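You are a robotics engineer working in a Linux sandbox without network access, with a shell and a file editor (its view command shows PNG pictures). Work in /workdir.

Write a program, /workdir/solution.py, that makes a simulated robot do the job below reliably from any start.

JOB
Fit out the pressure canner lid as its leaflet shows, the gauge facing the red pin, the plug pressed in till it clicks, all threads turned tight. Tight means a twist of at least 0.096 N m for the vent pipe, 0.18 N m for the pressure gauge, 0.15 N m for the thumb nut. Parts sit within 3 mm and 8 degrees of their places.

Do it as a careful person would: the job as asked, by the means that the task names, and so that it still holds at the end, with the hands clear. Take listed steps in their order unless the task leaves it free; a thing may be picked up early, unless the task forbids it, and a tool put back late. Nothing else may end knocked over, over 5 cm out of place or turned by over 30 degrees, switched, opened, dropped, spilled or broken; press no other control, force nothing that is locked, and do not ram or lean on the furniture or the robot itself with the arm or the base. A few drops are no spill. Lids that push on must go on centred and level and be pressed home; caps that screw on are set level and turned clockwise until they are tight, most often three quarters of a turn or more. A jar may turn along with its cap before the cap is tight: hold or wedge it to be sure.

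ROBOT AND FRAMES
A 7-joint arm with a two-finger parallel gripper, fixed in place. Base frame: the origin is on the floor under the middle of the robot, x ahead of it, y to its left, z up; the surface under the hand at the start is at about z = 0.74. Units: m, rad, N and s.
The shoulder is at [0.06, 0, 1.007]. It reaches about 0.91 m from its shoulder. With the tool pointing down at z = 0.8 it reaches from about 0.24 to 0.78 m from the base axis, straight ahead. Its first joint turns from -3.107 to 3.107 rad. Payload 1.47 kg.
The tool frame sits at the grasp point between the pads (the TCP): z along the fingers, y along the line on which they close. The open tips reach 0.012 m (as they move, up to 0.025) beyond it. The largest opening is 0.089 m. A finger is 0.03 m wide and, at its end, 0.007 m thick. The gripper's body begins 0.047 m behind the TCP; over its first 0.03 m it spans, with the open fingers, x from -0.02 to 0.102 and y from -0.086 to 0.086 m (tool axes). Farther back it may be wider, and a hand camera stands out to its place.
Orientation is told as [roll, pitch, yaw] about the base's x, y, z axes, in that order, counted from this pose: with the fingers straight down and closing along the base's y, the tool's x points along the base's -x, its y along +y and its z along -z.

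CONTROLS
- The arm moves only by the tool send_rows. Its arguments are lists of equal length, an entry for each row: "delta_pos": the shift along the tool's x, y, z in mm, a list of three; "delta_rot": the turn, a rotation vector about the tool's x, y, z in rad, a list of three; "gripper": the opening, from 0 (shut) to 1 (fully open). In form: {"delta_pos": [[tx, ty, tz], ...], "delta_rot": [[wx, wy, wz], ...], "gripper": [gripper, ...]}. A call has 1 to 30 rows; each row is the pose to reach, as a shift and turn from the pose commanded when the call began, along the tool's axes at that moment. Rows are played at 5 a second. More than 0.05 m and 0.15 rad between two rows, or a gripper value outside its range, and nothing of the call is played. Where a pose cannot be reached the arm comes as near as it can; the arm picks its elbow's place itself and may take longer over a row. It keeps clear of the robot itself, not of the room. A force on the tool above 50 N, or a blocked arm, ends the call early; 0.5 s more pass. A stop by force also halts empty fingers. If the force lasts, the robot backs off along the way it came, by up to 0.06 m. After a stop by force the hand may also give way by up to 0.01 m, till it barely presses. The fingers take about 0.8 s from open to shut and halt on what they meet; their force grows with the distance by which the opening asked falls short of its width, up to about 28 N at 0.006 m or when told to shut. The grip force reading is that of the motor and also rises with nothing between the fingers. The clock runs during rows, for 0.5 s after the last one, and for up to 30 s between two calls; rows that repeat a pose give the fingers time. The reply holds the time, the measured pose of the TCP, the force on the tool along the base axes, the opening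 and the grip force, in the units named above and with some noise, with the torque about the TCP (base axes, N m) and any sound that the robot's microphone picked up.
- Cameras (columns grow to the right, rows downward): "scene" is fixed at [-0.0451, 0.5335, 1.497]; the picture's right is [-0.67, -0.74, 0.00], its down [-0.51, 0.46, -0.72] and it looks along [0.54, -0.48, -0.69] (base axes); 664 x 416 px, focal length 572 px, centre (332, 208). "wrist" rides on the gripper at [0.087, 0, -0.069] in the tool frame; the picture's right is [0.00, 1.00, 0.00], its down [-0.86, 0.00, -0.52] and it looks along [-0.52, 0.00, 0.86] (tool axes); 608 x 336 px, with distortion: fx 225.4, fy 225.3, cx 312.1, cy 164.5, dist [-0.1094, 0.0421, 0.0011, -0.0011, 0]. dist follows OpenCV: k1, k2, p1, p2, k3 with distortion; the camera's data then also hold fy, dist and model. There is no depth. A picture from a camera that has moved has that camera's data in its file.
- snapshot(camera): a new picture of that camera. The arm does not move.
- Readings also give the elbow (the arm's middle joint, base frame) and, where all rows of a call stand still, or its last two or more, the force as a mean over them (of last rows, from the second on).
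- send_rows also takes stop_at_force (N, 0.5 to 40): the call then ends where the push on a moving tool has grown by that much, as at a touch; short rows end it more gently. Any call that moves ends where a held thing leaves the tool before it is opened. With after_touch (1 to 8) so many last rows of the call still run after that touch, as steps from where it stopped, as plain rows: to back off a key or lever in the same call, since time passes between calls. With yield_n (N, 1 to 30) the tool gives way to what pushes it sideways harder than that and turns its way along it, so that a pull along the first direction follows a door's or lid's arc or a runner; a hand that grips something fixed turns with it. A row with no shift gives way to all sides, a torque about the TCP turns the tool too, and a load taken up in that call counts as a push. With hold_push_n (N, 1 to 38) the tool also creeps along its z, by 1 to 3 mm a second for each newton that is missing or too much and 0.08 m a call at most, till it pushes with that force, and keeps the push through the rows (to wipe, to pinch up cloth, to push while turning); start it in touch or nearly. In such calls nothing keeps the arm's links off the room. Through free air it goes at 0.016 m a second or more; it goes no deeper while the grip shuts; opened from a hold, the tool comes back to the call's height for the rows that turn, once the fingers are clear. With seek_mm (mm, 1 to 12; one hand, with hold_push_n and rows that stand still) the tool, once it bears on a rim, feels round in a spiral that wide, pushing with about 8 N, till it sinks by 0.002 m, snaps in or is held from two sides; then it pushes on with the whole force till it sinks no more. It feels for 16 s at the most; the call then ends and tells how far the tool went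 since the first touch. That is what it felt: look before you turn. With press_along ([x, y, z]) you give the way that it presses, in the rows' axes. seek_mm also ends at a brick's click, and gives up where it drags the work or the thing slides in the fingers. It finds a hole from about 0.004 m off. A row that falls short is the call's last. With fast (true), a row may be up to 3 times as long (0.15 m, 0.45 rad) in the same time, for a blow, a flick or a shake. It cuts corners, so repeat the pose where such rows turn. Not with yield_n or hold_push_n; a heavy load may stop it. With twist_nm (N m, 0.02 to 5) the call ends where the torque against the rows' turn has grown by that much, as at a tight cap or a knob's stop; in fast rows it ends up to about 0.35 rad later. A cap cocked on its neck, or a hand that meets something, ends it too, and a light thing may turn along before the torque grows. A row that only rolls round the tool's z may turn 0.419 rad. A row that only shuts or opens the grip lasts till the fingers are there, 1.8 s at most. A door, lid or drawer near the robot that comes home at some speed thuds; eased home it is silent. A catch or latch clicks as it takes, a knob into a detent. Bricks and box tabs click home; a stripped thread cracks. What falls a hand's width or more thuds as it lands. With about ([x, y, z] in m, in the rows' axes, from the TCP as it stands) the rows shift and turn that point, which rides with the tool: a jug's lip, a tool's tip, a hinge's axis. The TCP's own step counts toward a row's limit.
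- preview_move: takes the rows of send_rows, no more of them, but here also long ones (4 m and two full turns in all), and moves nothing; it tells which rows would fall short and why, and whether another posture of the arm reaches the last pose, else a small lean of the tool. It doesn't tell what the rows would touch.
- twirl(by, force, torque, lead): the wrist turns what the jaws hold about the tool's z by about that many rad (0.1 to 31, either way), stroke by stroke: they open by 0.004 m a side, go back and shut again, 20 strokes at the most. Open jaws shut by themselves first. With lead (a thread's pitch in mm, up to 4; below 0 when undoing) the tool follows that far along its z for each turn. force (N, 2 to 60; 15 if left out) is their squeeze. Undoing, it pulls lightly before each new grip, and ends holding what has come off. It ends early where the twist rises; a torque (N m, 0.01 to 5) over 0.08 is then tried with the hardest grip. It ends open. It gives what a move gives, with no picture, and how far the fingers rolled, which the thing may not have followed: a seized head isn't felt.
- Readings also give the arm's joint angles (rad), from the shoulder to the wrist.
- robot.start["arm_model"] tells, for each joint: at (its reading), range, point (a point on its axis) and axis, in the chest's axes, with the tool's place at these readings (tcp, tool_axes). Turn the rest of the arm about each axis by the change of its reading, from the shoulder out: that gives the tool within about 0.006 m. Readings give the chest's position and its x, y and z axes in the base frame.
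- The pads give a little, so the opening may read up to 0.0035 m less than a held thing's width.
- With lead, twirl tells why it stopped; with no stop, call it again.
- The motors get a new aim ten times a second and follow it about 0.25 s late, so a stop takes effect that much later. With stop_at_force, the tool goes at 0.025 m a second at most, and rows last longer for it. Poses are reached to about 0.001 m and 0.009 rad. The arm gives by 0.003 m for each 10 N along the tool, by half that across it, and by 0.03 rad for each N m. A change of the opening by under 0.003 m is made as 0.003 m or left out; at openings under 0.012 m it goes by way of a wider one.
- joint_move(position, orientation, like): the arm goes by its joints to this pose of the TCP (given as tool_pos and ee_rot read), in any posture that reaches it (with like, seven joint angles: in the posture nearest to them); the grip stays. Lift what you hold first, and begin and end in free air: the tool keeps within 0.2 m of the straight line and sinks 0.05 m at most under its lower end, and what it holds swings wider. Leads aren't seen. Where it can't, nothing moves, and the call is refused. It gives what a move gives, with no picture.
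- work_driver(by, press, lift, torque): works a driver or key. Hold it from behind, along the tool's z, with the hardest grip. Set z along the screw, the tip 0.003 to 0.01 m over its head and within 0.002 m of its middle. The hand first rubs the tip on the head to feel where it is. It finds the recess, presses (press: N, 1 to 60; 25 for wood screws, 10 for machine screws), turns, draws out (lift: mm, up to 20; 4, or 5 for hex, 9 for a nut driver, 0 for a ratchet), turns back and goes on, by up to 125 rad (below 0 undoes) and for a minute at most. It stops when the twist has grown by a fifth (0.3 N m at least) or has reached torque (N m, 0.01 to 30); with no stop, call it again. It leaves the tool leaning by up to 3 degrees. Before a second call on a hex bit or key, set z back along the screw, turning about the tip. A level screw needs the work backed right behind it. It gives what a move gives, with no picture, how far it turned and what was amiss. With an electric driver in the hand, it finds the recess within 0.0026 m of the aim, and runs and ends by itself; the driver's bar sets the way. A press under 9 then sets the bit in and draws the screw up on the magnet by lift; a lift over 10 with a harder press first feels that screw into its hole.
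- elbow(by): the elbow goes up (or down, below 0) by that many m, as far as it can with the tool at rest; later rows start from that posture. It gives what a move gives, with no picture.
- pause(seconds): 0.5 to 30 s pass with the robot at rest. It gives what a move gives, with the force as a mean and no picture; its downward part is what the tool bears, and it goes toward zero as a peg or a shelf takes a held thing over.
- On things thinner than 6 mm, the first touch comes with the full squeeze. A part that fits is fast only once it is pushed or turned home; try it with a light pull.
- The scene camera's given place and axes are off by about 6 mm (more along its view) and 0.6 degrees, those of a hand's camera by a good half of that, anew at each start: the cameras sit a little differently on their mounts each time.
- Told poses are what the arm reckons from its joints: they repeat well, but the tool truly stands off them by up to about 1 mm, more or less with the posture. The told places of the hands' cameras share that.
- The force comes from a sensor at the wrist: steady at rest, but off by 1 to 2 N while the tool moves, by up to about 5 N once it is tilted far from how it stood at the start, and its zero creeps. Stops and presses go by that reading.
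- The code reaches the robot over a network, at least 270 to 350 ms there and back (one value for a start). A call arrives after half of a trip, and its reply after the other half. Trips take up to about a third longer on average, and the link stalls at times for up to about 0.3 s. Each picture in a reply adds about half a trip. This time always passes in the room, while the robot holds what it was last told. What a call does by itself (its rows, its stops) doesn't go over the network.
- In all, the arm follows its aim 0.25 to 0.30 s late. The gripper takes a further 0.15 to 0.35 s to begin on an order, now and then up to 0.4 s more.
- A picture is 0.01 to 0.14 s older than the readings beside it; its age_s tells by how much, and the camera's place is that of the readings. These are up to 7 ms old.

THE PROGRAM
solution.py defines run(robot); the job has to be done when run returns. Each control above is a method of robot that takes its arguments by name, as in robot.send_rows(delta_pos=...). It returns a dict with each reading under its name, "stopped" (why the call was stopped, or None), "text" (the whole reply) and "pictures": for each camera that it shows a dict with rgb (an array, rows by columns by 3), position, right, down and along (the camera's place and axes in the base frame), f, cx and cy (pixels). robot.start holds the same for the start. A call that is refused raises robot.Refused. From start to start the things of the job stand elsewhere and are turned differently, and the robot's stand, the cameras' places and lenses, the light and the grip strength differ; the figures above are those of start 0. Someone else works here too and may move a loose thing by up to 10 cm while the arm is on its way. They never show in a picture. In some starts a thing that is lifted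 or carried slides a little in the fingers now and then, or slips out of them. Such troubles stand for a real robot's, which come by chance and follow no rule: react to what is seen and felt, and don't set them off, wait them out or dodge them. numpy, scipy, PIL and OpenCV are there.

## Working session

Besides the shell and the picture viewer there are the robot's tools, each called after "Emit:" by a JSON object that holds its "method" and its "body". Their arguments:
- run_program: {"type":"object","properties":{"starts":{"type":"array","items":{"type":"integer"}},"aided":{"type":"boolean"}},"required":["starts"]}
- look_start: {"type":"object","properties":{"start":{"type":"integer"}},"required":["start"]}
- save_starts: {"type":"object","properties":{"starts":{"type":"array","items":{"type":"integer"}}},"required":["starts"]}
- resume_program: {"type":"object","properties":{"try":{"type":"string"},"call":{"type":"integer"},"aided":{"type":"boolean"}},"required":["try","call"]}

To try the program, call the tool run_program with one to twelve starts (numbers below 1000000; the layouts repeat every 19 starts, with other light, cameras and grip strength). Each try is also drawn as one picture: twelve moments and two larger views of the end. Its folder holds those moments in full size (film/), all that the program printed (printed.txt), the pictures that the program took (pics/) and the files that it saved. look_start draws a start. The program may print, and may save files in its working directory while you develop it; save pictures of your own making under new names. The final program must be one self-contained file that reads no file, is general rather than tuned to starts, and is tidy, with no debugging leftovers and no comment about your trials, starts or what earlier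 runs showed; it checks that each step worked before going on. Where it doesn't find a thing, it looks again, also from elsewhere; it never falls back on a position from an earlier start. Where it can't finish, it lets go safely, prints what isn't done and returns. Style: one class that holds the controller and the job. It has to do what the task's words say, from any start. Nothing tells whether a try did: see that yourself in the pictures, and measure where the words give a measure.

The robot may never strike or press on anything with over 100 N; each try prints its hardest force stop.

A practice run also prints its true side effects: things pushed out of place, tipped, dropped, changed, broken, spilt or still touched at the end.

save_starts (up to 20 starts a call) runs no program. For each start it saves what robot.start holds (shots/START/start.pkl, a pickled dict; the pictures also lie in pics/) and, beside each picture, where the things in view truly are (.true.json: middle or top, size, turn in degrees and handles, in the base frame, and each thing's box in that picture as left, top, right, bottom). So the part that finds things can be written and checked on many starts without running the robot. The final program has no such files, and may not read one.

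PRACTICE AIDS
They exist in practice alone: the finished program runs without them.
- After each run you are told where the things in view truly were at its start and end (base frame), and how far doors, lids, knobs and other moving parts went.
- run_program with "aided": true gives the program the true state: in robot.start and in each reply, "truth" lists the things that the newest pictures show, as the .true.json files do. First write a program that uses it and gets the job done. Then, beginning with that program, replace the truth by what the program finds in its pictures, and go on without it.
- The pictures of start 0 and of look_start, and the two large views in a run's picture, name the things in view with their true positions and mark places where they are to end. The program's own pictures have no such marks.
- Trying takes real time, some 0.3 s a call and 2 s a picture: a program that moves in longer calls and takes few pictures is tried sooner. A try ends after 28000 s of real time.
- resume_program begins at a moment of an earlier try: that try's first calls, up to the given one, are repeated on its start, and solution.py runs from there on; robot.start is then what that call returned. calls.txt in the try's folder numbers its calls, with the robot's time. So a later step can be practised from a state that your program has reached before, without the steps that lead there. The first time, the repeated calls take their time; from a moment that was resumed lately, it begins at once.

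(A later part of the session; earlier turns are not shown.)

```bash
cd /workdir && cat src/c_vision.py src/c2_finding.py
```

```text
# ---------------------------------------------------------------- pictures

# For TABLE ... GREY: the usual log(red / green), log(blue / green) and log brightness against the table, and their spread.
TONES = np.array([[-0.11, -0.16, -0.1], [0.25, -0.33, 0], [0.22, -0.95, -0.1], [0.9, -0.1, -0.2], [0, -0.03, -0.9], [0.01, -0.02, 0.25]], np.float32)
SPREADS = np.array([[0.025, 0.03, 0.4], [0.06, 0.11, 0.5], [0.11, 0.22, 0.5], [0.22, 0.1, 0.5], [0.045, 0.06, 0.33], [0.03, 0.035, 0.38]], np.float32)


EDGE_SPACING = {"lid": 5, "board": 5, "leaflet": 8}


def tones_of(rgb):
    logs = np.log(cv2.GaussianBlur(rgb.astype(np.float32), (0, 0), 0.9) + 10)
    return np.dstack([logs[..., 0] - logs[..., 1], logs[..., 2] - logs[..., 1], logs.mean(2)])


def colour_cast(rgb):
    """How far the camera shifts the tint of the table, which is the least red of the large things in view."""
    tints = tones_of(rgb)[::2, ::2, :2].reshape(-1, 2)
    middle = np.median(tints[tints[:, 0] < np.percentile(tints[:, 0], 8)], axis=0)
    for _ in range(6):
        middle = np.median(tints[np.linalg.norm(tints - middle, axis=1) < 0.06], axis=0)
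    return middle - TONES[TABLE, :2]


def read_view(picture, tint, mount=np.eye(4), hand=()):
    """A picture with its camera, and with each pixel's share of each colour."""
    tones = tones_of(picture["rgb"])
    tones[..., :2] -= tint
    table = (np.linalg.norm(tones[..., :2] - TONES[TABLE, :2], axis=2) < 0.05).astype(np.float32) + 1e-3
    tones[..., 2] -= cv2.blur(table * tones[..., 2], (121, 121)) / cv2.blur(table, (121, 121))
    odds = np.dstack([(1 + (((tones - tone) / spread) ** 2).sum(2) / 5) ** -4 / spread.prod() for tone, spread in zip(TONES, SPREADS)])
    shares = odds / odds.sum(2, keepdims=True)
    told = shift(*picture["position"])
    told[:3, :3] = np.transpose([picture["right"], picture["down"], picture["along"]])
    return SimpleNamespace(told=told, camera=told @ mount, hand=hand,
                           shares=np.dstack([shares, shares[..., BLACK] + 0.6 * shares[..., GREY]]),
                           rgb=cv2.GaussianBlur(picture["rgb"].astype(np.float32), (0, 0), 0.6),
                           focal=np.array([picture["f"], picture.get("fy", picture["f"])]),
                           centre=np.array([picture["cx"], picture["cy"]]), lens=picture.get("dist", [0] * 5))


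def project(view, points):
    """The pixels at which points appear, and which of them are in the picture."""
    local = apply(inverse(view.camera), points)
    depth = np.maximum(local[..., 2], 1e-3)
    x, y = local[..., 0] / depth, local[..., 1] / depth
    (k1, k2, p1, p2, k3), square = view.lens, x * x + y * y
    bend = 1 + square * (k1 + square * (k2 + square * k3))
    pixels = np.stack([x * bend + 2 * p1 * x * y + p2 * (square + 2 * x * x),
                       y * bend + 2 * p2 * x * y + p1 * (square + 2 * y * y)], -1) * view.focal + view.centre
    inside = (square < 4) & np.all((pixels > 1) & (pixels < np.array(view.rgb.shape[1::-1]) - 2), axis=-1)
    return pixels.astype(np.float32), inside


def sample(image, pixels):
    return cv2.remap(image, pixels, None, cv2.INTER_LINEAR)


def hidden(eye, points, things, hand=()):
    """Which of the points lie behind one of the things, or behind the fingers."""
    depth, ray = cast(hand, eye, points)[0], points.mean(0) - eye
    for name, pose in things.items():
        kind, back = kind_of(name), inverse(pose)
        offset = apply(pose, MIDDLES[kind]) - eye
        if np.linalg.norm(offset - np.clip(offset @ ray / (ray @ ray), 0, 1) * ray) < RADII[kind] + np.ptp(points, axis=0).max():
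            depth = np.minimum(depth, cast(SHAPES[kind], apply(back, eye), apply(back, points))[0])
    return depth < 0.995


def nearest(views, point, count):
    """The views that show a point from nearest by."""
    views = [view for view in views
             if project(view, point[None])[1][0] and not hidden(view.camera[:3, 3], point[None], {}, view.hand)[0]]
    return sorted(views, key=lambda view: np.linalg.norm(view.camera[:3, 3] - point))[:count]


def find_edges(view, kind, pose, reach, things=None, creases=False):
    """Looks across each edge of a shape for that edge in the picture, up to so many pixels away."""
    eye = view.camera[:3, 3]
    points, across, behind, ahead = outline(SHAPES[kind], pose, eye, EDGE_SPACING.get(kind, 1.5) * MM)
    keep = project(view, points)[1] & ((behind != ahead) | creases & (behind != ANY))
    keep &= ~hidden(eye, points, things or {}, view.hand)
    if not keep.any():
        return None
    points, across, behind, ahead = points[keep], across[keep], behind[keep], ahead[keep]
    before_lid = hidden(eye, points + 0.1 * unit(points - eye), {"lid": things["lid"]} if "lid" in (things or {}) else {})
    pixel = np.linalg.norm(points - eye, axis=1) / view.focal[0]
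    steps = np.arange(-2 * reach - 4, 2 * reach + 5) / 2
    pixels = project(view, points[:, None] + steps[:, None] * (pixel[:, None] * across)[:, None])[0]
    rgb, shares, rows = sample(view.rgb, pixels), sample(view.shares, pixels), np.arange(len(points))
    slope = np.linalg.norm(rgb[:, 2:] - rgb[:, :-2], axis=2) / (rgb[:, 4:-4].mean((1, 2))[:, None] + 20)

    def agreement(colour, other, span):
        own, foreign = (shares[rows, span, np.minimum(c, GLOSS)] for c in (colour, other))
        foreign[before_lid & (other == GREY)] = 0
        return np.where((colour == ANY)[:, None], 1 - 0.8 * foreign, 0.1 + 0.9 * own)

    likely = agreement(behind, ahead, slice(0, -8)) * agreement(ahead, behind, slice(8, None))
    left, middle, right = slope[:, 2:-4], slope[:, 3:-3], slope[:, 4:-2]
    strength = likely * middle / (middle + 0.08) * (middle >= np.maximum(left, right))
    best = (strength * np.exp(-0.5 * (steps[4:-4] / reach) ** 2)).argmax(1)
    left, middle, right = left[rows, best], middle[rows, best], right[rows, best]
    miss = steps[4 + best] + np.clip(0.25 * (right - left) / np.maximum(2 * middle - left - right, 1e-6), -0.25, 0.25)
    return SimpleNamespace(points=points, across=across, pixel=pixel, miss=miss, strength=strength[rows, best],
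                           colours=np.minimum(behind, ahead))


def pull(edges, centre):
    """By how many pixels a shift, and a turn about the centre, move each edge across itself."""
    return np.hstack([edges.across, np.cross(edges.points - centre, edges.across)]) / edges.pixel[:, None]


def best_step(slopes, found, reach, leeway, strayed=0.0):
    """The robust least-squares step that brings edges to where they were found, without straying far."""
    miss, strength = (np.concatenate([getattr(edges, key) for edges in found]) for key in ("miss", "strength"))
    step = np.zeros(len(leeway))
    for scale in (reach, reach / 2, reach / 4, reach / 4):
        weights = strength ** 2 / (1 + ((miss - slopes @ step) / (scale + 0.1)) ** 2)
        step = np.linalg.solve(slopes.T * weights @ slopes + np.diag(leeway ** -2.0), slopes.T * weights @ miss - strayed / leeway ** 2)
    return step


def nudged(pose, step, centre):
    return shift(*centre + step[:3]) @ turn(*step[3:]) @ shift(*-centre) @ pose


FLAT, LEVEL, FREE = np.eye(6)[[0, 1, 5]], np.eye(6)[[0, 1, 2, 5]], np.eye(6)


def fit(views, kind, pose, freedom, reaches=(5, 4, 3, 2, 2), leeway=(3 * MM, 0.1), **options):
    """Moves a shape onto its edges in the views; returns its pose and how well its edges are then matched (0 to 1)."""
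    leeway, strayed = np.abs(freedom) @ np.repeat(leeway, 3), np.zeros(len(freedom))
    for reach in reaches:
        centre = apply(pose, MIDDLES[kind])
        found = [edges for edges in (find_edges(view, kind, pose, reach, **options) for view in views) if edges]
        if not found:
            return pose, 0.0
        slopes = np.vstack([pull(edges, centre) for edges in found]) @ freedom.T
        step = best_step(slopes, found, reach, leeway, strayed)
        pose, strayed = nudged(pose, step @ freedom, centre), strayed + step
    miss, strength = (np.concatenate([getattr(edges, key) for edges in found]) for key in ("miss", "strength"))
    return pose, float(np.mean(strength * np.exp(-0.5 * ((miss - slopes @ step) / 0.8) ** 2)))


def calibrate(views, lid, reaches=(12, 10, 8, 6, 4, 3, 2, 2, 2)):
    """Finds how the camera truly sits on the hand, as that which makes all views of the lid agree."""
    mount = np.eye(4)
    for reach in reaches:
        found, slopes = [], []
        for view in views:
            edges = find_edges(view, "lid", lid, reach)
            if edges:
                axes = np.kron(np.eye(2), view.camera[:3, :3])
                found.append(edges)
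                slopes.append(np.hstack([pull(edges, lid[:3, 3]) @ FLAT.T, -pull(edges, view.camera[:3, 3]) @ axes]))
        step = best_step(np.vstack(slopes), found, reach, np.array([5 * MM, 5 * MM, 0.1] + [4 * MM] * 3 + [0.015] * 3))
        lid, mount = nudged(lid, step[:3] @ FLAT, lid[:3, 3]), mount @ shift(*step[3:6]) @ turn(*step[6:])
        for view in views:
            view.camera = view.told @ mount
    return mount, lid


# ---------------------------------------------------------------- finding things

VOXEL = 3 * MM


def spot_lid(view):
    """The middle of the large grey disc that the table surrounds, and how plainly it shows (0 to 1)."""
    x, y = np.meshgrid(*[np.arange(-1, 1, 0.004)] * 2)
    plane = np.dstack([x, y, np.full_like(x, TABLE_TOP + 0.015)])
    pixels, inside = project(view, plane)
    shares = sample(view.shares, pixels) * inside[..., None]
    radius = 0.004 * np.hypot(*np.mgrid[-42:43, -42:43])
    disc, surround = radius < 0.125, (radius > 0.135) & (radius < 0.165)
    score = (cv2.filter2D(shares[..., GREY] + shares[..., BLACK], -1, disc / disc.sum())
             * cv2.filter2D(shares[..., TABLE], -1, surround / surround.sum()))
    return plane.reshape(-1, 3)[score.argmax()] - 0.015 * UP, score.max()


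def orient_lid(view, middle, yaws):
    """The lid's pose, near this middle and at one of these yaws, at which its three bores and its brass stud show best."""
    offsets = np.mgrid[-12:13:2, -12:13:2, :1].reshape(3, -1).T * MM
    marks = np.array([[*PLUG_AT, 46], [*VENT_AT, 46], [*LOCK_AT, 46], [*GAUGE_AT, 53]]) * MM
    poses = [shift(*middle) @ turn(z=yaw) for yaw in yaws]
    shares = cv2.GaussianBlur(view.shares, (0, 0), 1.5)
    scores = []
    for pose in poses:
        seen = sample(shares, project(view, apply(pose, marks) + offsets[:, None])[0])
        scores.append((1 - seen[:, :3, GREY]).sum(1) + 2 * seen[:, 3, BRASS])
    yaw, offset = np.unravel_index(np.argmax(scores), np.shape(scores))
    return shift(*offsets[offset]) @ poses[yaw]


def covered(view, solids, pose=np.eye(4)):
    """The pixels of a view that these solids fill."""
    height, width = view.rgb.shape[:2]
    pixels = np.mgrid[1.5:height:4, 1.5:width:4][::-1].reshape(2, -1).T
    rays = cv2.undistortPoints(((pixels - view.centre) / view.focal)[:, None], np.eye(3), np.array(view.lens, float))[:, 0]
    camera = inverse(pose) @ view.camera
    depth = cast(solids, camera[:3, 3], apply(camera, np.c_[rays, np.ones(len(rays))]))[0]
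    return cv2.resize(np.isfinite(depth).reshape(height // 4, -1).astype(np.float32), (width, height)) > 0.1


def fuse(views, frame, low, high, lid):
    """Divides a box into voxels, each with the mean colour shares that the views show for it."""
    counts = np.ceil((np.array(high) - low) / VOXEL).astype(int)
    points = apply(frame, low + VOXEL * np.indices(counts).transpose(1, 2, 3, 0)).astype(np.float32)
    total, weights = np.zeros((*counts, ANY), np.float32), np.full(counts, 4, np.float32)
    for view in views:
        shares, grey = view.shares.copy(), view.rgb.mean(2)
        on_lid = covered(view, SHAPES["lid"][:3], lid) & (grey < 1.25 * cv2.medianBlur(grey.astype(np.uint8), 61))
        shares[on_lid, TABLE] += shares[on_lid, GREY]
        shares[on_lid, GREY], shares[on_lid, GLOSS] = 0, shares[on_lid, BLACK]
        shares[covered(view, view.hand)] = 0
        pixels, inside = project(view, points.reshape(counts[0], -1, 3))
        seen = sample(shares, pixels).reshape(total.shape)
        weight = inside.reshape(counts) / ((points - view.camera[:3, 3].astype(np.float32)) ** 2).sum(3)
        total += seen * weight[..., None]
        weights += seen[..., :GLOSS].sum(3) * weight
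    shares = total / weights[..., None]
    return SimpleNamespace(frame=frame, points=points, shares=shares)


def table_outline(volume):
    """The convex outline of the table's top, as far as the voxels hold it."""
    top = minimum_filter(volume.shares[:, :, 0, TABLE], 3) > 0.6
    return cv2.convexHull(volume.points[top, 0, :2])[:, 0]


def inset(table, points):
    """How far inside the table's outline the points lie."""
    inward = unit(np.roll(table, -1, 0) - table)[:, ::-1] * [-1, 1]
    return (points[..., :2] @ inward.T - (table * inward).sum(1)).min(-1)


def stencil(kind, attitude):
    """Voxels on the top of a shape, which should show its colours, and voxels around it, which should not."""
    surface = apply(attitude, SKINS[kind])
    reach = int(np.abs(surface[:, :2]).max() / VOXEL) + 4
    cells = np.mgrid[-reach:reach + 1, -reach:reach + 1, :1].reshape(3, -1).T
    back = inverse(attitude)
    depth, colours = cast(SHAPES[kind], apply(back, 10 * UP), apply(back, cells * VOXEL), back[:3, 2])
    cells[:, 2] = np.round(10 * (1 - np.minimum(depth, 1.1)) / VOXEL - 0.3)
    own = colours != ANY
    distance, source = distance_transform_edt(~own.reshape(2 * reach + 1, -1), return_indices=True)
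    source, around = np.ravel_multi_index(source, distance.shape).ravel(), (distance.ravel() > 1) & (distance.ravel() < 3.1)
    cells[:, 2], colours = cells[source, 2], colours[source]
    weights = np.zeros(len(cells))
    for colour in np.unique(colours):
        inner, outer = own & (colours == colour), around & (colours == colour)
        weights += (inner / inner.sum() - outer / max(outer.sum(), 1)) * np.sqrt(inner.sum())
    picks = np.flatnonzero(weights)
    picks = picks[::len(picks) // 250 + 1]
    return cells[picks], colours[picks], weights[picks] / weights[picks].clip(0).sum()


def attitudes(kind):
    """The ways in which a shape may rest, at all turns about the vertical that look different."""
    for tilt, roll, yaws in RESTING[kind]:
        for yaw in yaws:
            yield turn(z=np.radians(yaw)) @ turn(y=np.radians(tilt)) @ turn(z=np.radians(roll))


ONCE, HALF, ROUND = [0], range(0, 180, 15), range(0, 360, 20)
RESTING = {
    "board": [(0, 0, range(0, 180, 5))],
    "rest": [(0, 0, range(0, 180, 15))],
    "handle": [(0, 0, HALF), (180, 0, HALF), (90, 0, ROUND), (35, 90, ROUND)],
    "nut": [(0, 0, ONCE), (180, 0, ONCE), (90, 0, ROUND)],
    "plug": [(0, 0, ONCE), (180, 0, ONCE), (90, 0, ROUND), (55, 0, ROUND)],
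    "pin": [(0, 0, ONCE), (180, 0, ONCE), (90, 0, ROUND), (70, 0, ROUND)],
    "vent pipe": [(0, 0, ONCE), (90, 0, ROUND), (63, 0, ROUND), (107, 0, ROUND)],
    "regulator": [(0, 0, ONCE), (180, 0, ONCE), (104, 0, ROUND)],
    "ring": [(0, 0, ONCE)],
    "washer": [(0, 0, ONCE)],
    "gauge": [(0, 0, ROUND), (90, 0, ROUND), (90, 180, ROUND), (70, 0, ROUND), (110, 0, ROUND)],
}
STENCILS = {kind: [(attitude, *stencil(kind, attitude)) for attitude in attitudes(kind)] for kind in RESTING}


def guesses(volume, kind, things, table):
    """Poses at which a shape rests on something and matches the colours of the voxels, best first."""
    floors, feet = floors_of(volume, things), volume.points[:, :, :1]
    past_leaflet, beside_leaflet, _ = np.moveaxis(apply(inverse(things["leaflet"]), feet), -1, 0)
    on_table = (inset(table, feet) > -0.012) & ((past_leaflet < 0) | (np.abs(beside_leaflet) > 0.21))
    counts, found = np.array(volume.points.shape[:3]), []
    strides = ANY * np.array([counts[1] * counts[2], counts[2], 1])
    shares, showing = volume.shares.reshape(-1), {}
    for attitude, cells, colours, weights in STENCILS[kind]:
        anchor = np.argmin(np.abs(cells[:, :2]).sum(1) + 1000 * (weights < weights.max()))
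        if colours[anchor] not in showing:
            showing[colours[anchor]] = np.argwhere((volume.shares[..., colours[anchor]] > 0.4) & on_table)
        spots = showing[colours[anchor]] - cells[anchor]
        spots = spots[np.all((spots[:, :2] >= 0) & (spots[:, :2] < counts[:2]), axis=1)]
        points = volume.points[0, 0, 0] + VOXEL * spots @ volume.frame[:3, :3].T
        bottom = points[:, 2] + apply(attitude, SKINS[kind])[:, 2].min()
        resting = (bottom > floors[0][spots[:, 0], spots[:, 1]] - VOXEL) & (bottom < floors[1][spots[:, 0], spots[:, 1]] + VOXEL)
        spots, points = spots[resting], points[resting]
        scores = shares.take((spots @ strides)[:, None] + (cells @ strides + colours), mode="clip") @ weights
        for _ in range(3):
            if len(scores):
                best = scores.argmax()
                pose = volume.frame @ attitude
                pose[:3, 3] = points[best]
                found.append((scores[best], pose))
                apart = np.linalg.norm(points - points[best], axis=1) > 0.015
                scores, points = scores[apart], points[apart]
    return sorted(found, key=lambda guess: -guess[0])


def gap_to(points, things):
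    """How far the points stay from the table and from these things; below zero where they are inside."""
    gaps = [points[:, 2].min() - TABLE_TOP]
    points = np.vstack([points, (points[::4] + points.mean(0)) / 2])
    for name, pose in things.items():
        local = apply(inverse(pose), points)
        if np.linalg.norm(local - MIDDLES[kind_of(name)], axis=1).min() > RADII[kind_of(name)] + 0.01:
            continue
        gaps += [(body.normals @ local.T - body.offsets[:, None]).max(0).min() for body in SHAPES[kind_of(name)] if body.colour != ANY]
    return min(gaps)


def floors_of(volume, things):
    """The lowest and the highest ground near each column of voxels."""
    feet = volume.points[:, :, 0].reshape(-1, 3) * [1, 1, 0]
    height = np.full(len(feet), TABLE_TOP)
    for name in set(things) & {"lid", "board", "rest"}:
        back = inverse(things[name])
        depth = cast(SHAPES[name][:3], apply(back, feet.mean(0) + 100 * UP), apply(back, feet + TABLE_TOP * UP))[0]
        height = np.maximum(height, TABLE_TOP + 100 * (1 - depth))
    height = height.reshape(volume.points.shape[:2])
    return minimum_filter(height, 15), maximum_filter(height, 15)


def settle(views, kind, pose, things):
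    """Fits a shape near a guessed pose, level or leaning; the match counts less if it then floats or sinks in."""
    level = fit(views, kind, pose, LEVEL, (8, 6, 4, 3, 2), things=things)
    leaning = fit(views, kind, level[0], FREE, (5, 4, 3, 2, 2), things=things)
    options = []
    for pose, match in (level, (leaning[0], 0.9 * leaning[1])):
        gap = gap_to(apply(pose, SKINS[kind]), things)
        afloat, raised = max(gap - 2 * MM, -gap - 1 * MM, 0), shift(z=-gap) @ pose
        if gap < 0 and gap_to(apply(raised, SKINS[kind]), things) > -0.2 * MM:
            pose = raised
        options.append((pose, match * np.exp(-(afloat / (3 * MM)) ** 2)))
    return max(options, key=lambda option: option[1])


def locate(views, volume, kind, things, table, tries=7):
    """Where a shape rests among the things already known, and how well that matches the views (0 to 1)."""
    best, tried = (None, 0.0), []
    for likeness, pose in guesses(volume, kind, things, table):
        middle = apply(pose, MIDDLES[kind])
        if len(tried) == tries or likeness < 0.15:
            break
        if sum(np.linalg.norm(middle - other) < 0.03 for other in tried) > 4 or gap_to(apply(pose, SKINS[kind]), things) < -5 * MM:
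            continue
        tried.append(middle)
        pose, match = settle(nearest(views, middle, 4), kind, pose, things)
        best = max(best, (pose, match * np.sqrt(likeness)), key=lambda option: option[1])
    return best


def reconsider(views, kind, pose, things):
    """Tries every way of resting at the place of a pose; returns the pose that matches best, and its match."""
    middle, options = apply(pose, MIDDLES[kind]), []
    views, floor = nearest(views, middle, 4), apply(pose, SKINS[kind])[:, 2].min()
    for attitude in attitudes(kind):
        trial = shift(*middle[:2] - apply(attitude, MIDDLES[kind])[:2], floor - apply(attitude, SKINS[kind])[:, 2].min()) @ attitude
        options.append(fit(views, kind, trial, LEVEL, (6, 4, 2), things=things))
    trials = [pose] + [trial for trial, _ in sorted(options, key=lambda option: -option[1])[:3]]
    return max((settle(views, kind, trial, things) for trial in trials), key=lambda option: option[1])


def print_on(views, gauge):
    """Above zero where the views show the dial's fine dark print on the gauge's front, below zero where it is on its back."""
    x, y = np.mgrid[-21.5:22, -21.5:22] * MM
    evidence = 0.0
    for view, side in itertools.product(views, (1, -1)):
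        face = apply(gauge @ DIAL, np.dstack([x, y, np.full_like(x, side * 0.01)]))
        facing = side * gauge[:3, 0] @ unit(view.camera[:3, 3] - face.mean((0, 1)))
        grey = sample(view.rgb, project(view, face)[0]).mean(2)
        detail = cv2.morphologyEx(grey, cv2.MORPH_BLACKHAT, np.ones((7, 7))) / (grey + 10)
        evidence += side * max(facing - 0.2, 0) * (detail[np.hypot(x, y) < 0.017].mean() - 0.035)
    return evidence
```

```bash
cd /workdir && cat src/c3_grasps.py src/d_motion.py
```

```text
# ---------------------------------------------------------------- ways to hold the parts, and where they go

ACROSS, ENDWISE = turn(z=np.pi / 2), turn(x=np.pi / 2)
YAWS = np.radians(range(0, 360, 15))
# The width between the fingers, the stretch of the frame's z that they may touch, and the frame, whose y they close along.
HOLDS = {
    "handle": [(21.5, 10, 32, ACROSS), (75, 18.5, 32, np.eye(4))],
    "nut": [(24, 0, 9.7, np.eye(4))],
    "plug": [(20, 9.5, 17.5, np.eye(4)), (8, 0, 9.5, np.eye(4)), (19, -3.5, 3.5, shift(z=9.5 * MM) @ ENDWISE)],
    "pin": [(15, 11.5, 21, np.eye(4)), (6.6, 0, 11.5, np.eye(4)), (22, -3, 3, shift(z=11 * MM) @ ENDWISE)],
    "vent pipe": [(22, 6.5, 16.7, np.eye(4)), (6.8, 18, 41, np.eye(4)), (10.2, 5, 11, shift(z=11.6 * MM) @ ENDWISE)],
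    "regulator": [(17.6, 16, 38, np.eye(4)), (34, 0, 6.2, np.eye(4)), (40, -7, 7, shift(z=20 * MM) @ ENDWISE)],
    "ring": [(38, 0, 9, np.eye(4))],
    "washer": [(24.4, 0, 3, np.eye(4))],
    "gauge": [(20, 38, 62, ACROSS), (20, 38, 62, inverse(ACROSS)),
              *[(52, -8.8, 10, turn(z=side) @ DIAL @ turn(z=angle)) for side in (0, np.pi) for angle in (0, 0.45, -0.45, 0.9, -0.9)]],
}
# The tilts at which a part may be set down on the table to be taken anew, each with its cost.
PARKING = {"handle": {0: 0, 15: 2, 100: 4}, "nut": {0: 0, 30: 2, 97: 4}, "plug": {55: 0, 100: 2}, "pin": {0: 0, 100: 2},
           "vent pipe": {90: 0}, "regulator": {0: 0, 25: 2, 104: 4}, "ring": {0: 0}, "washer": {0: 0}, "gauge": {0: 0, 90: 4}}


def seat(at, entry, caught, lowest, home, lead=0, tight=0, yaws=None):
    """Heights of a part's underside above the table: where it meets its seat, surely is in, is let go at the latest, and ends."""
    return SimpleNamespace(at=np.array([*at, 0]) * MM, entry=entry * MM, caught=caught * MM, lowest=lowest * MM, home=home * MM,
                           lead=lead, tight=tight, yaws=yaws)


SEATS = {
    "handle": seat((0, 0), 72, 69, 34, 34, yaws=[0, np.pi]),
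    "nut": seat((0, 0), 72, 72, 72, 66, lead=1.25, tight=0.15),
    "plug": seat(PLUG_AT, 46, 45.2, 37, 37),
    "pin": seat(LOCK_AT, 46, 44, 42.5, 35),
    "vent pipe": seat(VENT_AT, 46, 44, 44, 40, lead=1.0, tight=0.096),
    "regulator": seat(VENT_AT, 82, 78, 60, 60),
    "first ring": seat(VENT_AT, 100, 96, 66.2, 66.2),
    "second ring": seat(VENT_AT, 100, 96, 75.2, 75.2),
    "washer": seat(GAUGE_AT, 55, 52.5, 48, 46),
    "gauge": seat(GAUGE_AT, 55, 53, 53, 49, lead=1.25, tight=0.18, yaws=[np.pi + 0.04]),
}


@functools.cache
def grasps_of(kind):
    """Tool poses in the part's frame at which the pads cover enough of it, each with a cost."""
    found = []
    for hold, (width, low, high, frame) in enumerate(HOLDS[kind]):
        line, tip = np.arange(low + 0.25, high, 0.5)[:, None] * MM * UP, tip_depth(width * MM)
        for pitch in range(-180, 180, 10):
            centred = tool_pose(line.mean(0), 0, np.radians(pitch))
            touched = apply(inverse(centred), line) / MM
            for aside, depth in itertools.product(range(-12, 13, 4), (0, 1, 2, 3, 4.5, 6, 8, 11)):
                bites = depth - touched[np.abs(touched[:, 0] + aside) < 14, 2]
                cover = 0.5 * np.sum(bites > 0.7)
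                if cover >= min(4, 0.5 * (high - low - 1)):
                    cost = (3 * (1 - min(cover / min(high - low, 12), 1)) + abs(aside) / 20 + 0.1 * max(5 - depth, 0)
                            + max(3 - bites.max(), 0) + 0.6 * (kind == "gauge" and hold > 1))
                    found.append(SimpleNamespace(
                        tool=frame @ centred @ shift(-aside * MM, 0, depth * MM - tip), way=(hold, pitch), cost=cost,
                        width=width * MM, opening=max(width + 7, 14) * MM, centre=apply(frame, line.mean(0)),
                        cover=cover * MM, depth=depth * MM))
    return found


def lean_costs(tools, grasp_corners):
    """What the tilt of these tool poses and their nearness to the table cost; infinite where they won't do."""
    tilt = np.arccos(np.clip(-tools[:, 2, 2], -1, 1))
    gap = np.einsum("nk,nck->nc", tools[:, 2, :3], grasp_corners).min(1) + tools[:, 2, 3] - TABLE_TOP
    cost = 0.8 * tilt + 5 * np.abs(tools[:, 2, 1]) + 4 * np.maximum(tilt - 1.2, 0) + 0.3 * np.maximum(3 - gap / MM, 0)
    return np.where((gap > 0.9 * MM) & (tilt < 1.45) & (np.abs(tools[:, 2, 1]) < 0.4) & (tools[:, 2, 0] > -0.72), cost, np.inf)


def ranked_grasps(kind, pose, target):
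    """The grasps that suit a part both at its pose and at the target, cheapest first, with the turn about its axis."""
    grasps = grasps_of(kind)
    corners = {grasp.width: box_corners(hand_boxes(grasp.width, grasp.opening)) for grasp in {g.width: g for g in grasps}.values()}
    tools, corners = np.array([grasp.tool for grasp in grasps]), np.array([corners[grasp.width] for grasp in grasps])
    costs = np.array([grasp.cost for grasp in grasps]) + lean_costs(target @ tools, corners)
    options = []
    for spin in {"handle": [0, np.pi], "gauge": [0]}.get(kind, YAWS + bearing(pose[2, :2])):
        total = costs + lean_costs(pose @ turn(z=spin) @ tools, corners)
        options += [(total[index], index, spin) for index in np.flatnonzero(np.isfinite(total))]
    return sorted(options)


def laid(kind, attitude, spot, yaw):
    """The pose in which a part of this attitude, turned by the yaw, has its middle over a spot and just touches it."""
    points = apply(attitude, SKINS[kind])
    return shift(*spot) @ turn(z=yaw) @ shift(*-apply(attitude, MIDDLES[kind])[:2], -points[:, 2].min()) @ attitude


def swept(points):
    """The points as a hand sees them that comes straight down."""
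    return np.vstack([points - rise * UP for rise in (0, 0.014, 0.028)])


# Relative to the lid, whose x points at the leaflet: the room that is searched, and the spots that are looked at for that.
WORK_PLACE = (-0.26, -0.32, 0), (0.3, 0.4, 0.09)
SCAN_SPOTS = [(0.15, 0.29), (0.02, 0.29), (-0.13, 0.27), (-0.18, 0.07), (-0.18, -0.09), (-0.13, -0.23), (0.02, -0.21), (0.15, -0.24)]
LEAFLET_BEHIND = 0.165
WALL = skin([block(10, 1200, 0, 600, GREY, at=(148, 0)), block(80, 1200, 280, 340, GREY, at=(105, 0))], 0.02)
FINDING_ORDER = ["board", "rest", "gauge", "handle", "regulator", "vent pipe", "nut", "first ring", "second ring", "washer", "pin", "plug"]
# Parts too like the lid to be measured on it in a picture are felt instead, with the fingers this far open.
PROBED = {"ring": 24 * MM, "washer": 14 * MM, "gauge": 0}
PUSHES = (10, 18, 25, 30, 34, 38, 38)
AIMING_LOOP = (3, 4), (3, 4), (1.5, 4), (0, 4), (0, 3), (0, 1.5), (0, 0), (0, 0)
TAPS = np.array([[0, 0, 0]] + [[radius * np.cos(angle), radius * np.sin(angle), 0] for radius, first in ((0.9, 0), (1.6, 30), (2, 0))
                               for angle in np.radians(first + np.array([0, 180, 60, 240, 120, 300]))]) * MM


class Setback(Exception):
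    """A step didn't work; it may be tried again."""


class CannerFitter:
    """Moves the robot, keeps track of where things are, and does the job step by step."""

    def __init__(self, robot):
        self.robot = robot
        self.reading = robot.start
        self.arm = read_arm(robot.start)
        self.opening = FULL_OPENING
        self.tint = None
        self.mount = np.eye(4)
        self.poses = {}
        self.traces = {}
        self.table = None
        self.clutter = np.zeros((0, 3))
        self.held = None
        self.clicked = False
        self.failed = []
        self.parked = []
        self.stances = None
        self.done = []

    # ------------------------------------------------------------ moving

    @property
    def tool(self):
        pose = shift(*self.reading["tool_pos"])
        pose[:3, :3] = Rotation.from_euler("xyz", self.reading["ee_rot"]).as_matrix() * [-1, 1, -1]
        return pose

    @property
    def joints(self):
        return np.array(self.reading["joint angles"])

    def note(self, reading):
        """Keeps a reading, and notices a click, or that the fingers have lost what they held."""
        self.reading = reading
        self.clicked = self.clicked or any(sound in str(reading.get("heard")) for sound in ("snap", "click"))
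        if self.held and (reading["grip_width"] < self.held.width - 2.5 * MM or "left the tool" in (reading["stopped"] or "")):
            name, pose, self.held = self.held.name, self.tool @ self.held.pose, None
            place = self.on_seat(name, pose)
            self.lose(name, pose)
            if place.off < 0.012:
                self.poses[name] = self.seat_pose(name, SEATS[name].entry, place.yaw)
            raise Setback(f"the {name} slipped out of the fingers")

    def lose(self, name, pose):
        """Forgets where a part is, but for the place near which it is to be sought."""
        self.poses.pop(name, None)
        self.traces[name] = np.array([*apply(pose, MIDDLES[kind_of(name)])[:2], TABLE_TOP + 0.025])

    def follow(self, poses, **guards):
        """Moves the tool through these poses, a row for each; tells whether it went all the way."""
        moves = [inverse(self.tool) @ pose for pose in poses]
        self.note(self.robot.send_rows(delta_pos=[(move[:3, 3] / MM).tolist() for move in moves],
                                       delta_rot=[rotation_vector(move).tolist() for move in moves],
                                       gripper=[self.opening / FULL_OPENING] * len(moves), **guards))
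        return not self.reading["stopped"] and np.linalg.norm((self.tool - poses[-1])[:3, 3]) < 6 * MM

    def glide(self, goal, step=0.02, turn_step=0.1, rest=0, **guards):
        """Moves the tool along a straight line, and rests there for some rows; tells whether it went all the way."""
        start, move = self.tool, inverse(self.tool) @ goal
        offset, spin = move[:3, 3], rotation_vector(move)
        rows = int(np.clip(np.ceil(max(np.linalg.norm(offset) / step, np.linalg.norm(spin) / turn_step)), 1, 30 - rest))
        shares = np.minimum(np.arange(1, rows + rest + 1) / rows, 1)
        return self.follow([start @ shift(*share * offset) @ turn(*share * spin) for share in shares], **guards)

    def aim(self, part):
        """Brings the held part finely to a pose. The joints stick over short steps, so each try comes round in a loop."""
        side = unit(np.cross(UP, part[:3, 3]))
        self.glide(part @ inverse(self.held.pose), step=0.005)
        for attempt in range(5):
            miss = (self.tool @ self.held.pose - part)[:3, 3]
            if attempt and np.linalg.norm(miss[:2]) < 0.3 * MM:
                return
            goal = shift(*0.2 * miss) @ part @ inverse(self.held.pose)
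            self.follow([shift(*(aside * side + above * UP) * MM) @ goal for aside, above in AIMING_LOOP])

    def rise(self, height):
        self.glide(shift(z=height) @ self.tool, step=0.008)

    def grip(self, opening):
        if abs(opening - self.opening) > MM:
            self.opening = min(opening, FULL_OPENING)
            self.glide(self.tool, rest=2)
        return self.reading["grip_width"]

    def things(self, *except_for):
        return {name: pose for name, pose in self.poses.items() if name not in except_for}

    def obstacles(self, *except_for):
        points = [apply(pose, SKINS[kind_of(name)]) for name, pose in self.things(*except_for).items()]
        return np.vstack([self.clutter, apply(self.poses["leaflet"], WALL), *points])

    def arm_is_clear(self, joints, points):
        places = chain(self.arm, joints)[1]
        balls = places[5] + np.linspace(0, 1, 6)[:, None] * (places[3] - places[5])
        points = points[points[:, 2] > balls[:, 2].min() - 0.075]
        return balls[:, 2].min() > TABLE_TOP + 0.075 and not (np.linalg.norm(points[:, None] - balls, axis=2) < 0.075).any()

    def path_is_clear(self, start, end, points, margin):
        width = self.reading["grip_width"]
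        bodies = [(np.eye(4), hand_boxes(width, width))]
        if self.held:
            load = SKINS[kind_of(self.held.name)]
            bodies.append((self.held.pose, np.array([[load.min(0), load.max(0)]])))
        for joints in np.linspace(start, end, int(np.abs(end - start).max() / 0.05) + 3)[1:]:
            tool = chain(self.arm, joints)[0]
            if any(clearance(tool @ pose, boxes, points) < margin for pose, boxes in bodies) or not self.arm_is_clear(joints, points):
                return False
        return True

    def swing(self, goal, joints):
        """Moves by the joints to a pose, in halves where the robot won't do it in one go."""
        try:
            self.note(self.robot.joint_move(position=goal[:3, 3].tolist(), like=joints.tolist(),
                                            orientation=Rotation.from_matrix(goal[:3, :3] * [-1, 1, -1]).as_euler("xyz").tolist()))
        except self.robot.Refused:
            halfway = (self.joints + joints) / 2
            return np.abs(joints - halfway).max() > 0.2 and self.swing(chain(self.arm, halfway)[0], halfway) and self.swing(goal, joints)
        return not self.reading["stopped"]

    def way_out(self, pose, joints, points):
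        """For a pose beside the leaflet, one in front of it that a clear straight line leads to; else the pose itself."""
        lid = self.poses["lid"]
        along, across, _ = apply(inverse(lid), pose[:3, 3])
        ways = itertools.product((6 * MM, 0.1 * MM), (0, 0.04), (0.06, 0.02, 0.1)) if along > 0.06 else ()
        for margin, aside, rise in ways:
            move, steps = lid[:3, :3] @ [-along, aside * np.sign(across), rise], [joints]
            for share in np.linspace(0, 1, 7)[1:]:
                steps.append(solve(self.arm, shift(*share * move) @ pose, steps[-1], spare=0))
                if steps[-1] is None or not self.path_is_clear(*steps[-2:], points, margin):
                    break
            else:
                return shift(*move) @ pose, steps[-1]
        return pose, joints

    def arch(self, start, end, points):
        """The lowest clear way up, over and down between two poses with their postures: its two top corners, or None."""
        for rise in (0, 0.02, 0.04, 0.06, 0.09, 0.14, 0.2, 0.28):
            height = min(start[0][2, 3], end[0][2, 3]) + rise
            up, over = aloft(self.arm, *start, height), aloft(self.arm, *end, height)
            if (self.path_is_clear(up[1], over[1], points, 10 * MM)
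                    and (np.allclose(up[0][:2], start[0][:2]) or self.path_is_clear(start[1], up[1], points, 0.1 * MM))
                    and (over[0] is end[0] or self.path_is_clear(over[1], end[1], points, 0.1 * MM))):
                return up, over
        return None

    def travel(self, goal, joints):
        """Goes to a pose by a clear way, if need be round the front of the leaflet; tells whether it got there."""
        points, here = self.obstacles(), self.tool
        start, end = (here, self.joints), (goal, joints)
        corners = self.arch(start, end, points)
        if not corners:
            start, end = self.way_out(*start, points), self.way_out(*end, points)
            corners = self.arch(start, end, points)
        if not corners:
            return False
        for pose in (start[0], corners[0][0]):
            if pose is not here and not self.glide(pose) and self.reading["stopped"]:
                return False
            here = pose
        return self.swing(*corners[1]) and (end[0] is goal or self.glide(end[0])) and self.glide(goal, rest=1)

    # ------------------------------------------------------------ looking

    def picture(self):
        picture = self.robot.snapshot(camera="wrist")["pictures"]["wrist"]
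        if self.tint is None:
            self.tint = colour_cast(picture["rgb"])
        return read_view(picture, self.tint, self.mount, finger_solids(self.tool, self.reading["grip_width"]))

    def look(self, target, distance, slant, others=(), name=None, side=np.zeros(3)):
        """Takes a picture of the target, so far off the vertical: from the given side, or from one that the other views don't have."""
        points, boxes = self.obstacles(), hand_boxes(FULL_OPENING, FULL_OPENING)
        sight = apply(self.poses[name], SKINS[kind_of(name)][::25]) if name else target[None] + 0.02 * UP
        options = []
        for azimuth, tilt, farther in itertools.product(np.radians(range(0, 360, 30)), np.radians([-15, 0, 15, 31, 48, 65]), (0, 0.05)):
            pose = tool_pose(target, azimuth, tilt) @ shift(*-(CAMERA_AT + (distance + farther) * CAMERA_AIM))
            ray = unit(apply(pose, CAMERA_AT) - target)
            likeness = max((ray @ unit(view.camera[:3, 3] - target) for view in others), default=0)
            cost = 8 * max(likeness - 0.7, 0) + 1.5 * abs(np.arccos(ray[2]) - slant) - 4 * ray @ side
            options.append((cost + 0.3 * abs(tilt) + 15 * farther, pose))
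        reachable = []
        for cost, pose in sorted(options, key=lambda option: option[0]):
            if len(reachable) > 8:
                break
            if clearance(pose, boxes, points) > 12 * MM:
                cost += 2 * hidden(apply(pose, CAMERA_AT), sight, self.things(name)).mean()
                reachable += [(cost + 0.15 * np.abs(joints - self.joints).max(), pose, joints) for joints in postures(self.arm, pose)]
        for _, pose, joints in sorted(reachable, key=lambda option: option[0]):
            if self.travel(pose, joints):
                self.grip(FULL_OPENING)
                return [self.picture()]
        return []

    def look_around(self, target, distance, count=2, name=None, slant=0.55):
        views = []
        for _ in range(count):
            views += self.look(target, distance, slant, views, name)
        return views
```

```bash
cd /workdir && sed -n 1,290p src/e_job.py
```

```text
    def find_lid(self):
        """Finds the lid and the leaflet behind it, and learns from the lid how the hand's camera sits."""
        picture = self.robot.start["pictures"]["scene"]
        for attempt in range(4):
            middle, plainness = spot_lid(read_view(picture, colour_cast(picture["rgb"])))
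            if plainness > 0.6:
                break
            self.glide(shift(z=0.03) @ turn(z=0.25 * (-1) ** attempt * (attempt + 1)) @ self.tool)
            picture = self.robot.snapshot(camera="scene")["pictures"]["scene"]
        else:
            raise Setback("the lid isn't to be seen")
        lid = shift(*middle) @ turn(z=bearing(middle))
        self.poses = {"lid": lid, "leaflet": lid @ shift(x=0.2)}
        views = [self.look_down_on_lid()]
        lid = orient_lid(views[0], spot_lid(views[0])[0], np.radians(range(0, 360, 2)))
        self.poses = {"lid": lid, "leaflet": lid @ shift(x=LEAFLET_BEHIND - 0.02)}
        self.clutter = apply(self.poses["leaflet"], np.vstack([SKINS["leaflet"] + [0, side, 0] for side in (-0.06, 0.06)]))
        views += self.look_around(apply(lid, [0, 0, 0.04]), 0.19, 3)
        self.mount, self.poses["lid"] = calibrate(views, lid)
        self.follow_lid(views)
        return views

    def look_down_on_lid(self):
        middle = self.poses["lid"][:3, 3]
        above = tool_pose(middle, bearing(middle), 0.547) @ shift(*-(CAMERA_AT + 0.33 * CAMERA_AIM))
        if not any(self.travel(above, joints) for joints in postures(self.arm, above)):
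            raise Setback("there is no way to the lid")
        return self.picture()

    def move_lid(self, lid):
        move = lid @ inverse(self.poses["lid"])
        for name in ["lid", *filter(self.is_seated, SEATS)]:
            self.poses[name] = move @ self.poses[name]

    def follow_lid(self, views):
        """Measures anew where the lid stands, with what is on it. Where the views don't show it there, it is sought from above."""
        things = {**self.things("lid"), **({self.held.name: self.tool @ self.held.pose} if self.held else {})}
        lid, match = fit(views, "lid", self.poses["lid"], LEVEL if len(views) > 1 else FLAT, (8, 6, 4, 3, 2, 2), things=things)
        if match > 0.17:
            return self.move_lid(lid)
        self.rise(0.07)
        view = self.look_down_on_lid()
        lid = orient_lid(view, spot_lid(view)[0], bearing(lid[:3, 0]) + np.radians(range(-50, 51, 2)))
        fits = [fit([view], "lid", start, FLAT, (8, 6, 4, 3, 2, 2)) for start in (lid, self.poses["lid"])]
        self.move_lid(max(fits, key=lambda option: option[1])[0])
        raise Setback("the lid wasn't where it had been")

    def scan(self, slant):
        """Pictures from all over the work place."""
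        return [view for spot in SCAN_SPOTS for view in self.look(apply(self.poses["lid"], [*spot, 0]), 0.26, slant)]

    def survey(self):
        """Finds the lid, the parts and what is in the way."""
        views = self.find_lid() + self.scan(0)
        self.mount, lid = calibrate(views, self.poses["lid"] @ shift(z=TABLE_TOP - self.poses["lid"][2, 3]))
        leaflets = [fit(views, "leaflet", lid @ shift(LEAFLET_BEHIND, side), FLAT, (12, 8, 4, 2)) for side in np.arange(-0.06, 0.07, 0.02)]
        self.poses = {"lid": lid, "leaflet": max(leaflets, key=lambda option: option[1])[0]}
        volume = fuse(views, lid, *WORK_PLACE, lid)
        self.table = table_outline(volume)
        for name in FINDING_ORDER:
            pose, match = locate(views, volume, kind_of(name), self.poses, self.table)
            if match > 0.17:
                self.poses[name] = pose
        wood = volume.points[:, :, 2:17][volume.shares[:, :, 2:17, WOOD] > 0.8]
        known = cKDTree(np.vstack([apply(pose, SKINS[kind_of(name)])[:, :2] for name, pose in self.poses.items()]))
        self.clutter = wood[(inset(self.table, wood) > 0.01) & (known.query(wood[:, :2])[0] > 0.015)][::2]

    def search(self, name, views, middle, radius):
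        """Looks for a part in the views, within a square; tells whether it is there."""
        others = self.things(name)
        volume = fuse(views, shift(*middle[:2], TABLE_TOP), [-radius, -radius, 0], [radius, radius, 0.1], self.poses["lid"])
        pose, match = locate(views, volume, kind_of(name), others, self.table)
        if match > 0.2:
            self.poses[name] = reconsider(views, kind_of(name), pose, others)[0]
        return match > 0.2

    def sight(self, name):
        """Finds a loose part from close by: where it was last seen, else around there, else anywhere."""
        kind = kind_of(name)
        for attempt in range(6):
            if name in self.poses:
                middle = apply(self.poses[name], MIDDLES[kind])
                views = self.look_around(middle, 0.15, 3, name)
                self.lose(name, self.poses[name])
                if self.search(name, views, middle, 0.06) and np.linalg.norm(apply(self.poses[name], MIDDLES[kind]) - middle) < 0.03:
                    return self.read_dial() if name == "gauge" else None
            if name not in self.poses and name in self.traces:
                self.search(name, self.look_around(self.traces[name], 0.24, 3), self.traces.pop(name), 0.16)
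            if name not in self.poses:
                views = self.scan(0.15 * attempt) + self.look_around(apply(self.poses["lid"], [0, 0, 0.04]), 0.22)
                self.search(name, views, self.poses["lid"][:3, 3], 0.42)
        raise Setback(f"the {name} isn't to be found")

    def read_dial(self):
        """Looks which side of the standing gauge is its face."""
        gauge = self.poses["gauge"]
        if gauge[2, 2] > 0.9:
            views = [view for side in (1, -1) for view in self.look(apply(gauge, DIAL[:3, 3]), 0.16, 0.9, (), "gauge", side * gauge[:3, 0])]
            if print_on(views, gauge) < 0:
                self.poses["gauge"] = gauge @ turn(z=np.pi)

    # ------------------------------------------------------------ picking and placing

    def crowding(self, tool, grasp, own, others):
        """What it costs that the hand comes near things at this grasp, or failed there before; infinite where it touches them."""
        back, closing, gap = inverse(tool), hand_boxes(grasp.width + 0.6 * MM, grasp.opening), np.inf
        for points in others:
            gap = min(gap, box_gap(closing, apply(back, points)))
            if gap < 0.9 * MM:
                return np.inf
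        play = box_gap(hand_boxes(grasp.opening, grasp.opening), apply(back, swept(own)))
        if play < MM or box_gap(closing, apply(back, own)) == 0:
            return np.inf
        mishaps = sum(alike(failed, tool, 0.02, 0.97) for failed in self.failed)
        return 0.4 * max(5 - gap / MM, 0) + 0.02 * max(20 - gap / MM, 0) + 0.4 * max(2.5 - play / MM, 0) + 3 * mishaps

    def stance_finder(self, name):
        """A function that lists the arm's stances for a grasp on this part at a pose, as things stand now."""
        points, reached, known = self.obstacles(name), {}, {}

        @functools.cache
        def around(*spot):
            distance = np.linalg.norm(points - spot, axis=1)
            return [swept(points[(distance >= near) & (distance < far)][::step])
                    for near, far, step in ((0, 0.04, 1), (0.04, 0.07, 1), (0.07, 0.36, 2))]

        def stances(grasp, part):
            tool, way, case = part @ grasp.tool, (grasp.way, part.tobytes()), (id(grasp), part.tobytes())
            if way not in reached:
                reached[way] = [joints for joints in postures(self.arm, tool) if self.arm_is_clear(joints, points)
                                and solve(self.arm, shift(z=0.05) @ tool, joints) is not None]
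            if reached[way] and case not in known:
                known[case] = self.crowding(tool, grasp, apply(part, SKINS[kind_of(name)]), around(*part[:3, 3]))
            return [SimpleNamespace(tool=tool, joints=joints, cost=known[case]) for joints in reached[way] if known[case] < np.inf]

        return stances

    def plan(self, name, pose, targets):
        """The best way to take a part at a pose and set it at one of the targets, which differ only in place and azimuth."""
        grasps, placings, best, patience = grasps_of(kind_of(name)), {}, None, 120
        for cost, index, spin in ranked_grasps(kind_of(name), pose, targets[0]):
            grasp = grasps[index]
            patience -= best is not None
            if best and (cost > best.cost or patience < 0):
                break
            picks = self.stances(grasp, pose @ turn(z=spin)) if placings.get(index, True) else []
            if picks and index not in placings:
                placings[index] = list(itertools.islice((place for target in targets for place in self.stances(grasp, target)), 24))
            for pick, place in itertools.product(picks, placings.get(index, [])):
                total = cost + pick.cost + place.cost + 0.1 * np.abs(pick.joints - place.joints).max() + 0.03 * abs(pick.joints[6])
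                if best is None or total < best.cost:
                    best = SimpleNamespace(cost=total, grasp=grasp, pick=pick, place=place, end=place.tool @ inverse(grasp.tool))
        return best

    def parking_spots(self, name, near):
        """Clear places on the table for a part, the best first."""
        spots = apply(self.poses["lid"], np.mgrid[-0.24:0.17:0.015, -0.3:0.31:0.015, :1].reshape(3, -1).T)
        spots[:, 2] = TABLE_TOP
        room = np.minimum(cKDTree(self.obstacles(name)[:, :2]).query(spots[:, :2])[0], inset(self.table, spots) - 0.005)
        costs = (-40 * np.minimum(room, 0.06) + np.linalg.norm(spots - near, axis=1)
                 + 5 * np.maximum(np.abs(np.linalg.norm(spots[:, :2], axis=1) - 0.48) - 0.12, 0))
        chosen = []
        for spot in spots[np.argsort(costs)][np.sort(costs) < costs.min() + 0.6]:
            if len(chosen) < 4 and all(np.linalg.norm(spot - other) > 0.03 for other in chosen):
                chosen.append(spot)
        return chosen

    def seat_pose(self, name, height, yaw=0.0):
        return self.poses["lid"] @ shift(*SEATS[name].at + height * UP) @ turn(z=yaw)

    def on_seat(self, name, pose):
        """A pose as seen from a part's seat: how far off its axis, how high above the table, and how turned on the lid."""
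        pose = inverse(self.seat_pose(name, 0)) @ pose
        return SimpleNamespace(off=np.linalg.norm(pose[:2, 3]), height=pose[2, 3], yaw=bearing(pose[:3, 0]))

    def is_seated(self, name):
        place = name in self.poses and self.on_seat(name, self.poses[name])
        return place and place.off < 3 * MM and place.height > SEATS[name].home - 5 * MM and self.poses[name][2, 2] > 0.95

    def go_above(self, stance, height):
        goal = shift(z=height) @ stance.tool
        joints = solve(self.arm, goal, stance.joints, spare=0)
        if joints is None or not self.travel(goal, joints):
            self.failed.append(stance.tool)
            raise Setback("the way is blocked")

    def lower(self, goal, force=4, step=0.0015):
        """Comes down on a pose, gently over the last part, until there or until it touches; returns how far it fell short."""
        guard = {"stop_at_force": force}
        if self.tool[2, 3] - goal[2, 3] < 0.012 or self.glide(shift(z=0.006) @ goal, step=2 * step, rest=1, **guard):
            self.glide(goal, step=step, rest=1, **guard)
        return self.tool[2, 3] - goal[2, 3]

    def pick(self, name, plan):
        """Takes a part, after a last look from above that it is still where it was."""
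        kind, seen, grasp = kind_of(name), self.poses[name], plan.grasp
        self.grip(grasp.opening)
        self.go_above(plan.pick, 0.035)
        view, seated, leeway = self.picture(), self.is_seated(name), (0.3 * MM, 0.02) if name == "gauge" else (3 * MM, 0.1)
        pose, match = (seen, 1) if seated else fit([view], kind, seen, FLAT, (3, 2, 2), leeway, things=self.things(name))
        if match < 0.15 or np.linalg.norm(apply(pose, MIDDLES[kind]) - apply(seen, MIDDLES[kind])) > 2.5 * MM:
            raise Setback(f"the {name} has moved")
        tool = shift(*apply(pose, grasp.centre) - apply(seen, grasp.centre)) @ plan.pick.tool
        self.failed.append(tool)
        to_ground = 3 * MM if kind == "washer" and grasp.depth < 3 * MM else 0
        if self.lower(shift(z=-to_ground) @ tool, force=3) - to_ground > np.clip(grasp.cover - 3.5 * MM, 1.5 * MM, 4 * MM):
            raise Setback(f"something is in the way of the {name}")
        in_hand = inverse(self.tool) @ tool @ inverse(grasp.tool)
        in_hand[1, 3] -= apply(in_hand, grasp.centre)[1]
        width = self.grip(0)
        if not grasp.width - 6.5 * MM < width < grasp.width + 2 * MM or width < 2 * MM:
            raise Setback(f"the fingers missed the {name}")
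        self.clicked = False
        self.held = SimpleNamespace(name=name, pose=in_hand, width=width, grasp=grasp, origin=plan.pick)
        del self.poses[name], self.failed[-1]
        if seated and not self.glide(shift(z=0.012) @ self.tool, step=MM, stop_at_force=7):
            self.let_go()
            raise Setback(f"the {name} is fast on its seat")
        self.rise(0.03)

    def let_go(self):
        held, self.held = self.held, None
        self.poses[held.name] = self.tool @ held.pose
        self.grip(held.grasp.opening)
        self.rise(0.03)

    def set_down(self, stance):
        self.go_above(stance, 0.03)
        self.lower(shift(z=-3 * MM) @ stance.tool @ inverse(self.held.pose @ self.held.grasp.tool), force=3, step=MM)
        self.let_go()

    def check_hold(self, view):
        """Measures how the part sits in the fingers; it may have slid down them, as they stand now or as they took it."""
        held, options = self.held, []
        ways = {tuple(np.round(-tool[2, :3] * [1, 0, 1], 1)) for tool in (self.tool, held.origin.tool)}
        for slide in [np.zeros(3), *(np.array(way) * length * MM for way in ways for length in (1.5, 3, 4.5, 6))]:
            pose, match = fit([view], kind_of(held.name), self.tool @ shift(*slide) @ held.pose, FREE, (2, 2), (0.15 * MM, 0.005))
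            options.append((match if slide.any() else max(1.9 * match, 0.22), pose))
        held.pose = inverse(self.tool) @ max(options, key=lambda option: option[0])[1]

    def engages(self):
        """Turns the held part a little clockwise; tells whether its thread then withstands a light pull."""
        axis = (self.tool @ self.held.pose)[:3, 3]
        self.glide(shift(*axis) @ turn(z=-0.1) @ shift(*-axis) @ self.tool, turn_step=0.03, rest=3)
        before = self.reading["wrist_force"][2]
        for _ in range(3):
            self.glide(shift(z=1.5 * MM) @ self.tool, rest=3)
            if self.reading["wrist_force"][2] < before - 2.5:
                return True
        return False

    def feel_in(self, name, yaw):
        """Taps round the seat with the held part until it is in; tells whether it is.

        A thread draws its part in from some way off. Other parts are in where they sink deep enough, or deeper than beside it.
        """
        seat, heights = SEATS[name], []
        taps = 2.5 * TAPS[:7] if seat.lead else TAPS
        for tap in range(len(taps) + 4):
            again = heights and not seat.lead and np.ptp(heights) > MM and tap % 2 == 0
            if not again and len(heights) == len(taps):
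                break
            self.aim(shift(*taps[np.argmin(heights) if again else len(heights)]) @ self.seat_pose(name, seat.entry + 5 * MM, yaw))
            above = self.tool
            for _ in range(2 if seat.lead else 1):
                self.lower(shift(z=seat.home - seat.entry - 8 * MM) @ above, step=MM)
            height = self.on_seat(name, self.tool @ self.held.pose).height
            if self.engages() if seat.lead else height < max([seat.caught + MM, *heights]) - MM:
                if name == "plug":
                    self.press_home(PUSHES if self.tool[2, 2] < -0.9 else PUSHES[:1])
                if name != "plug" or self.clicked or self.on_seat(name, self.tool @ self.held.pose).height < seat.home + 4.5 * MM:
                    return True
            if again:
                heights[np.argmin(heights)] = max(heights)
            else:
                heights.append(height)
            self.rise(above[2, 3] - self.tool[2, 3])
        return False

    def insert(self, name, stance):
        """Lines the held part up with its seat and lowers it in."""
        seat = SEATS[name]
        self.go_above(stance, seat.entry + 0.014 - seat.lowest)
        for _ in range(2):
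            view = self.picture()
            self.check_hold(view)
            self.follow_lid([view])
            own_yaw = self.on_seat(name, self.tool @ self.held.pose).yaw
            if self.feel_in(name, min(seat.yaws or [own_yaw], key=lambda yaw: abs(wrap(yaw - own_yaw)))):
```

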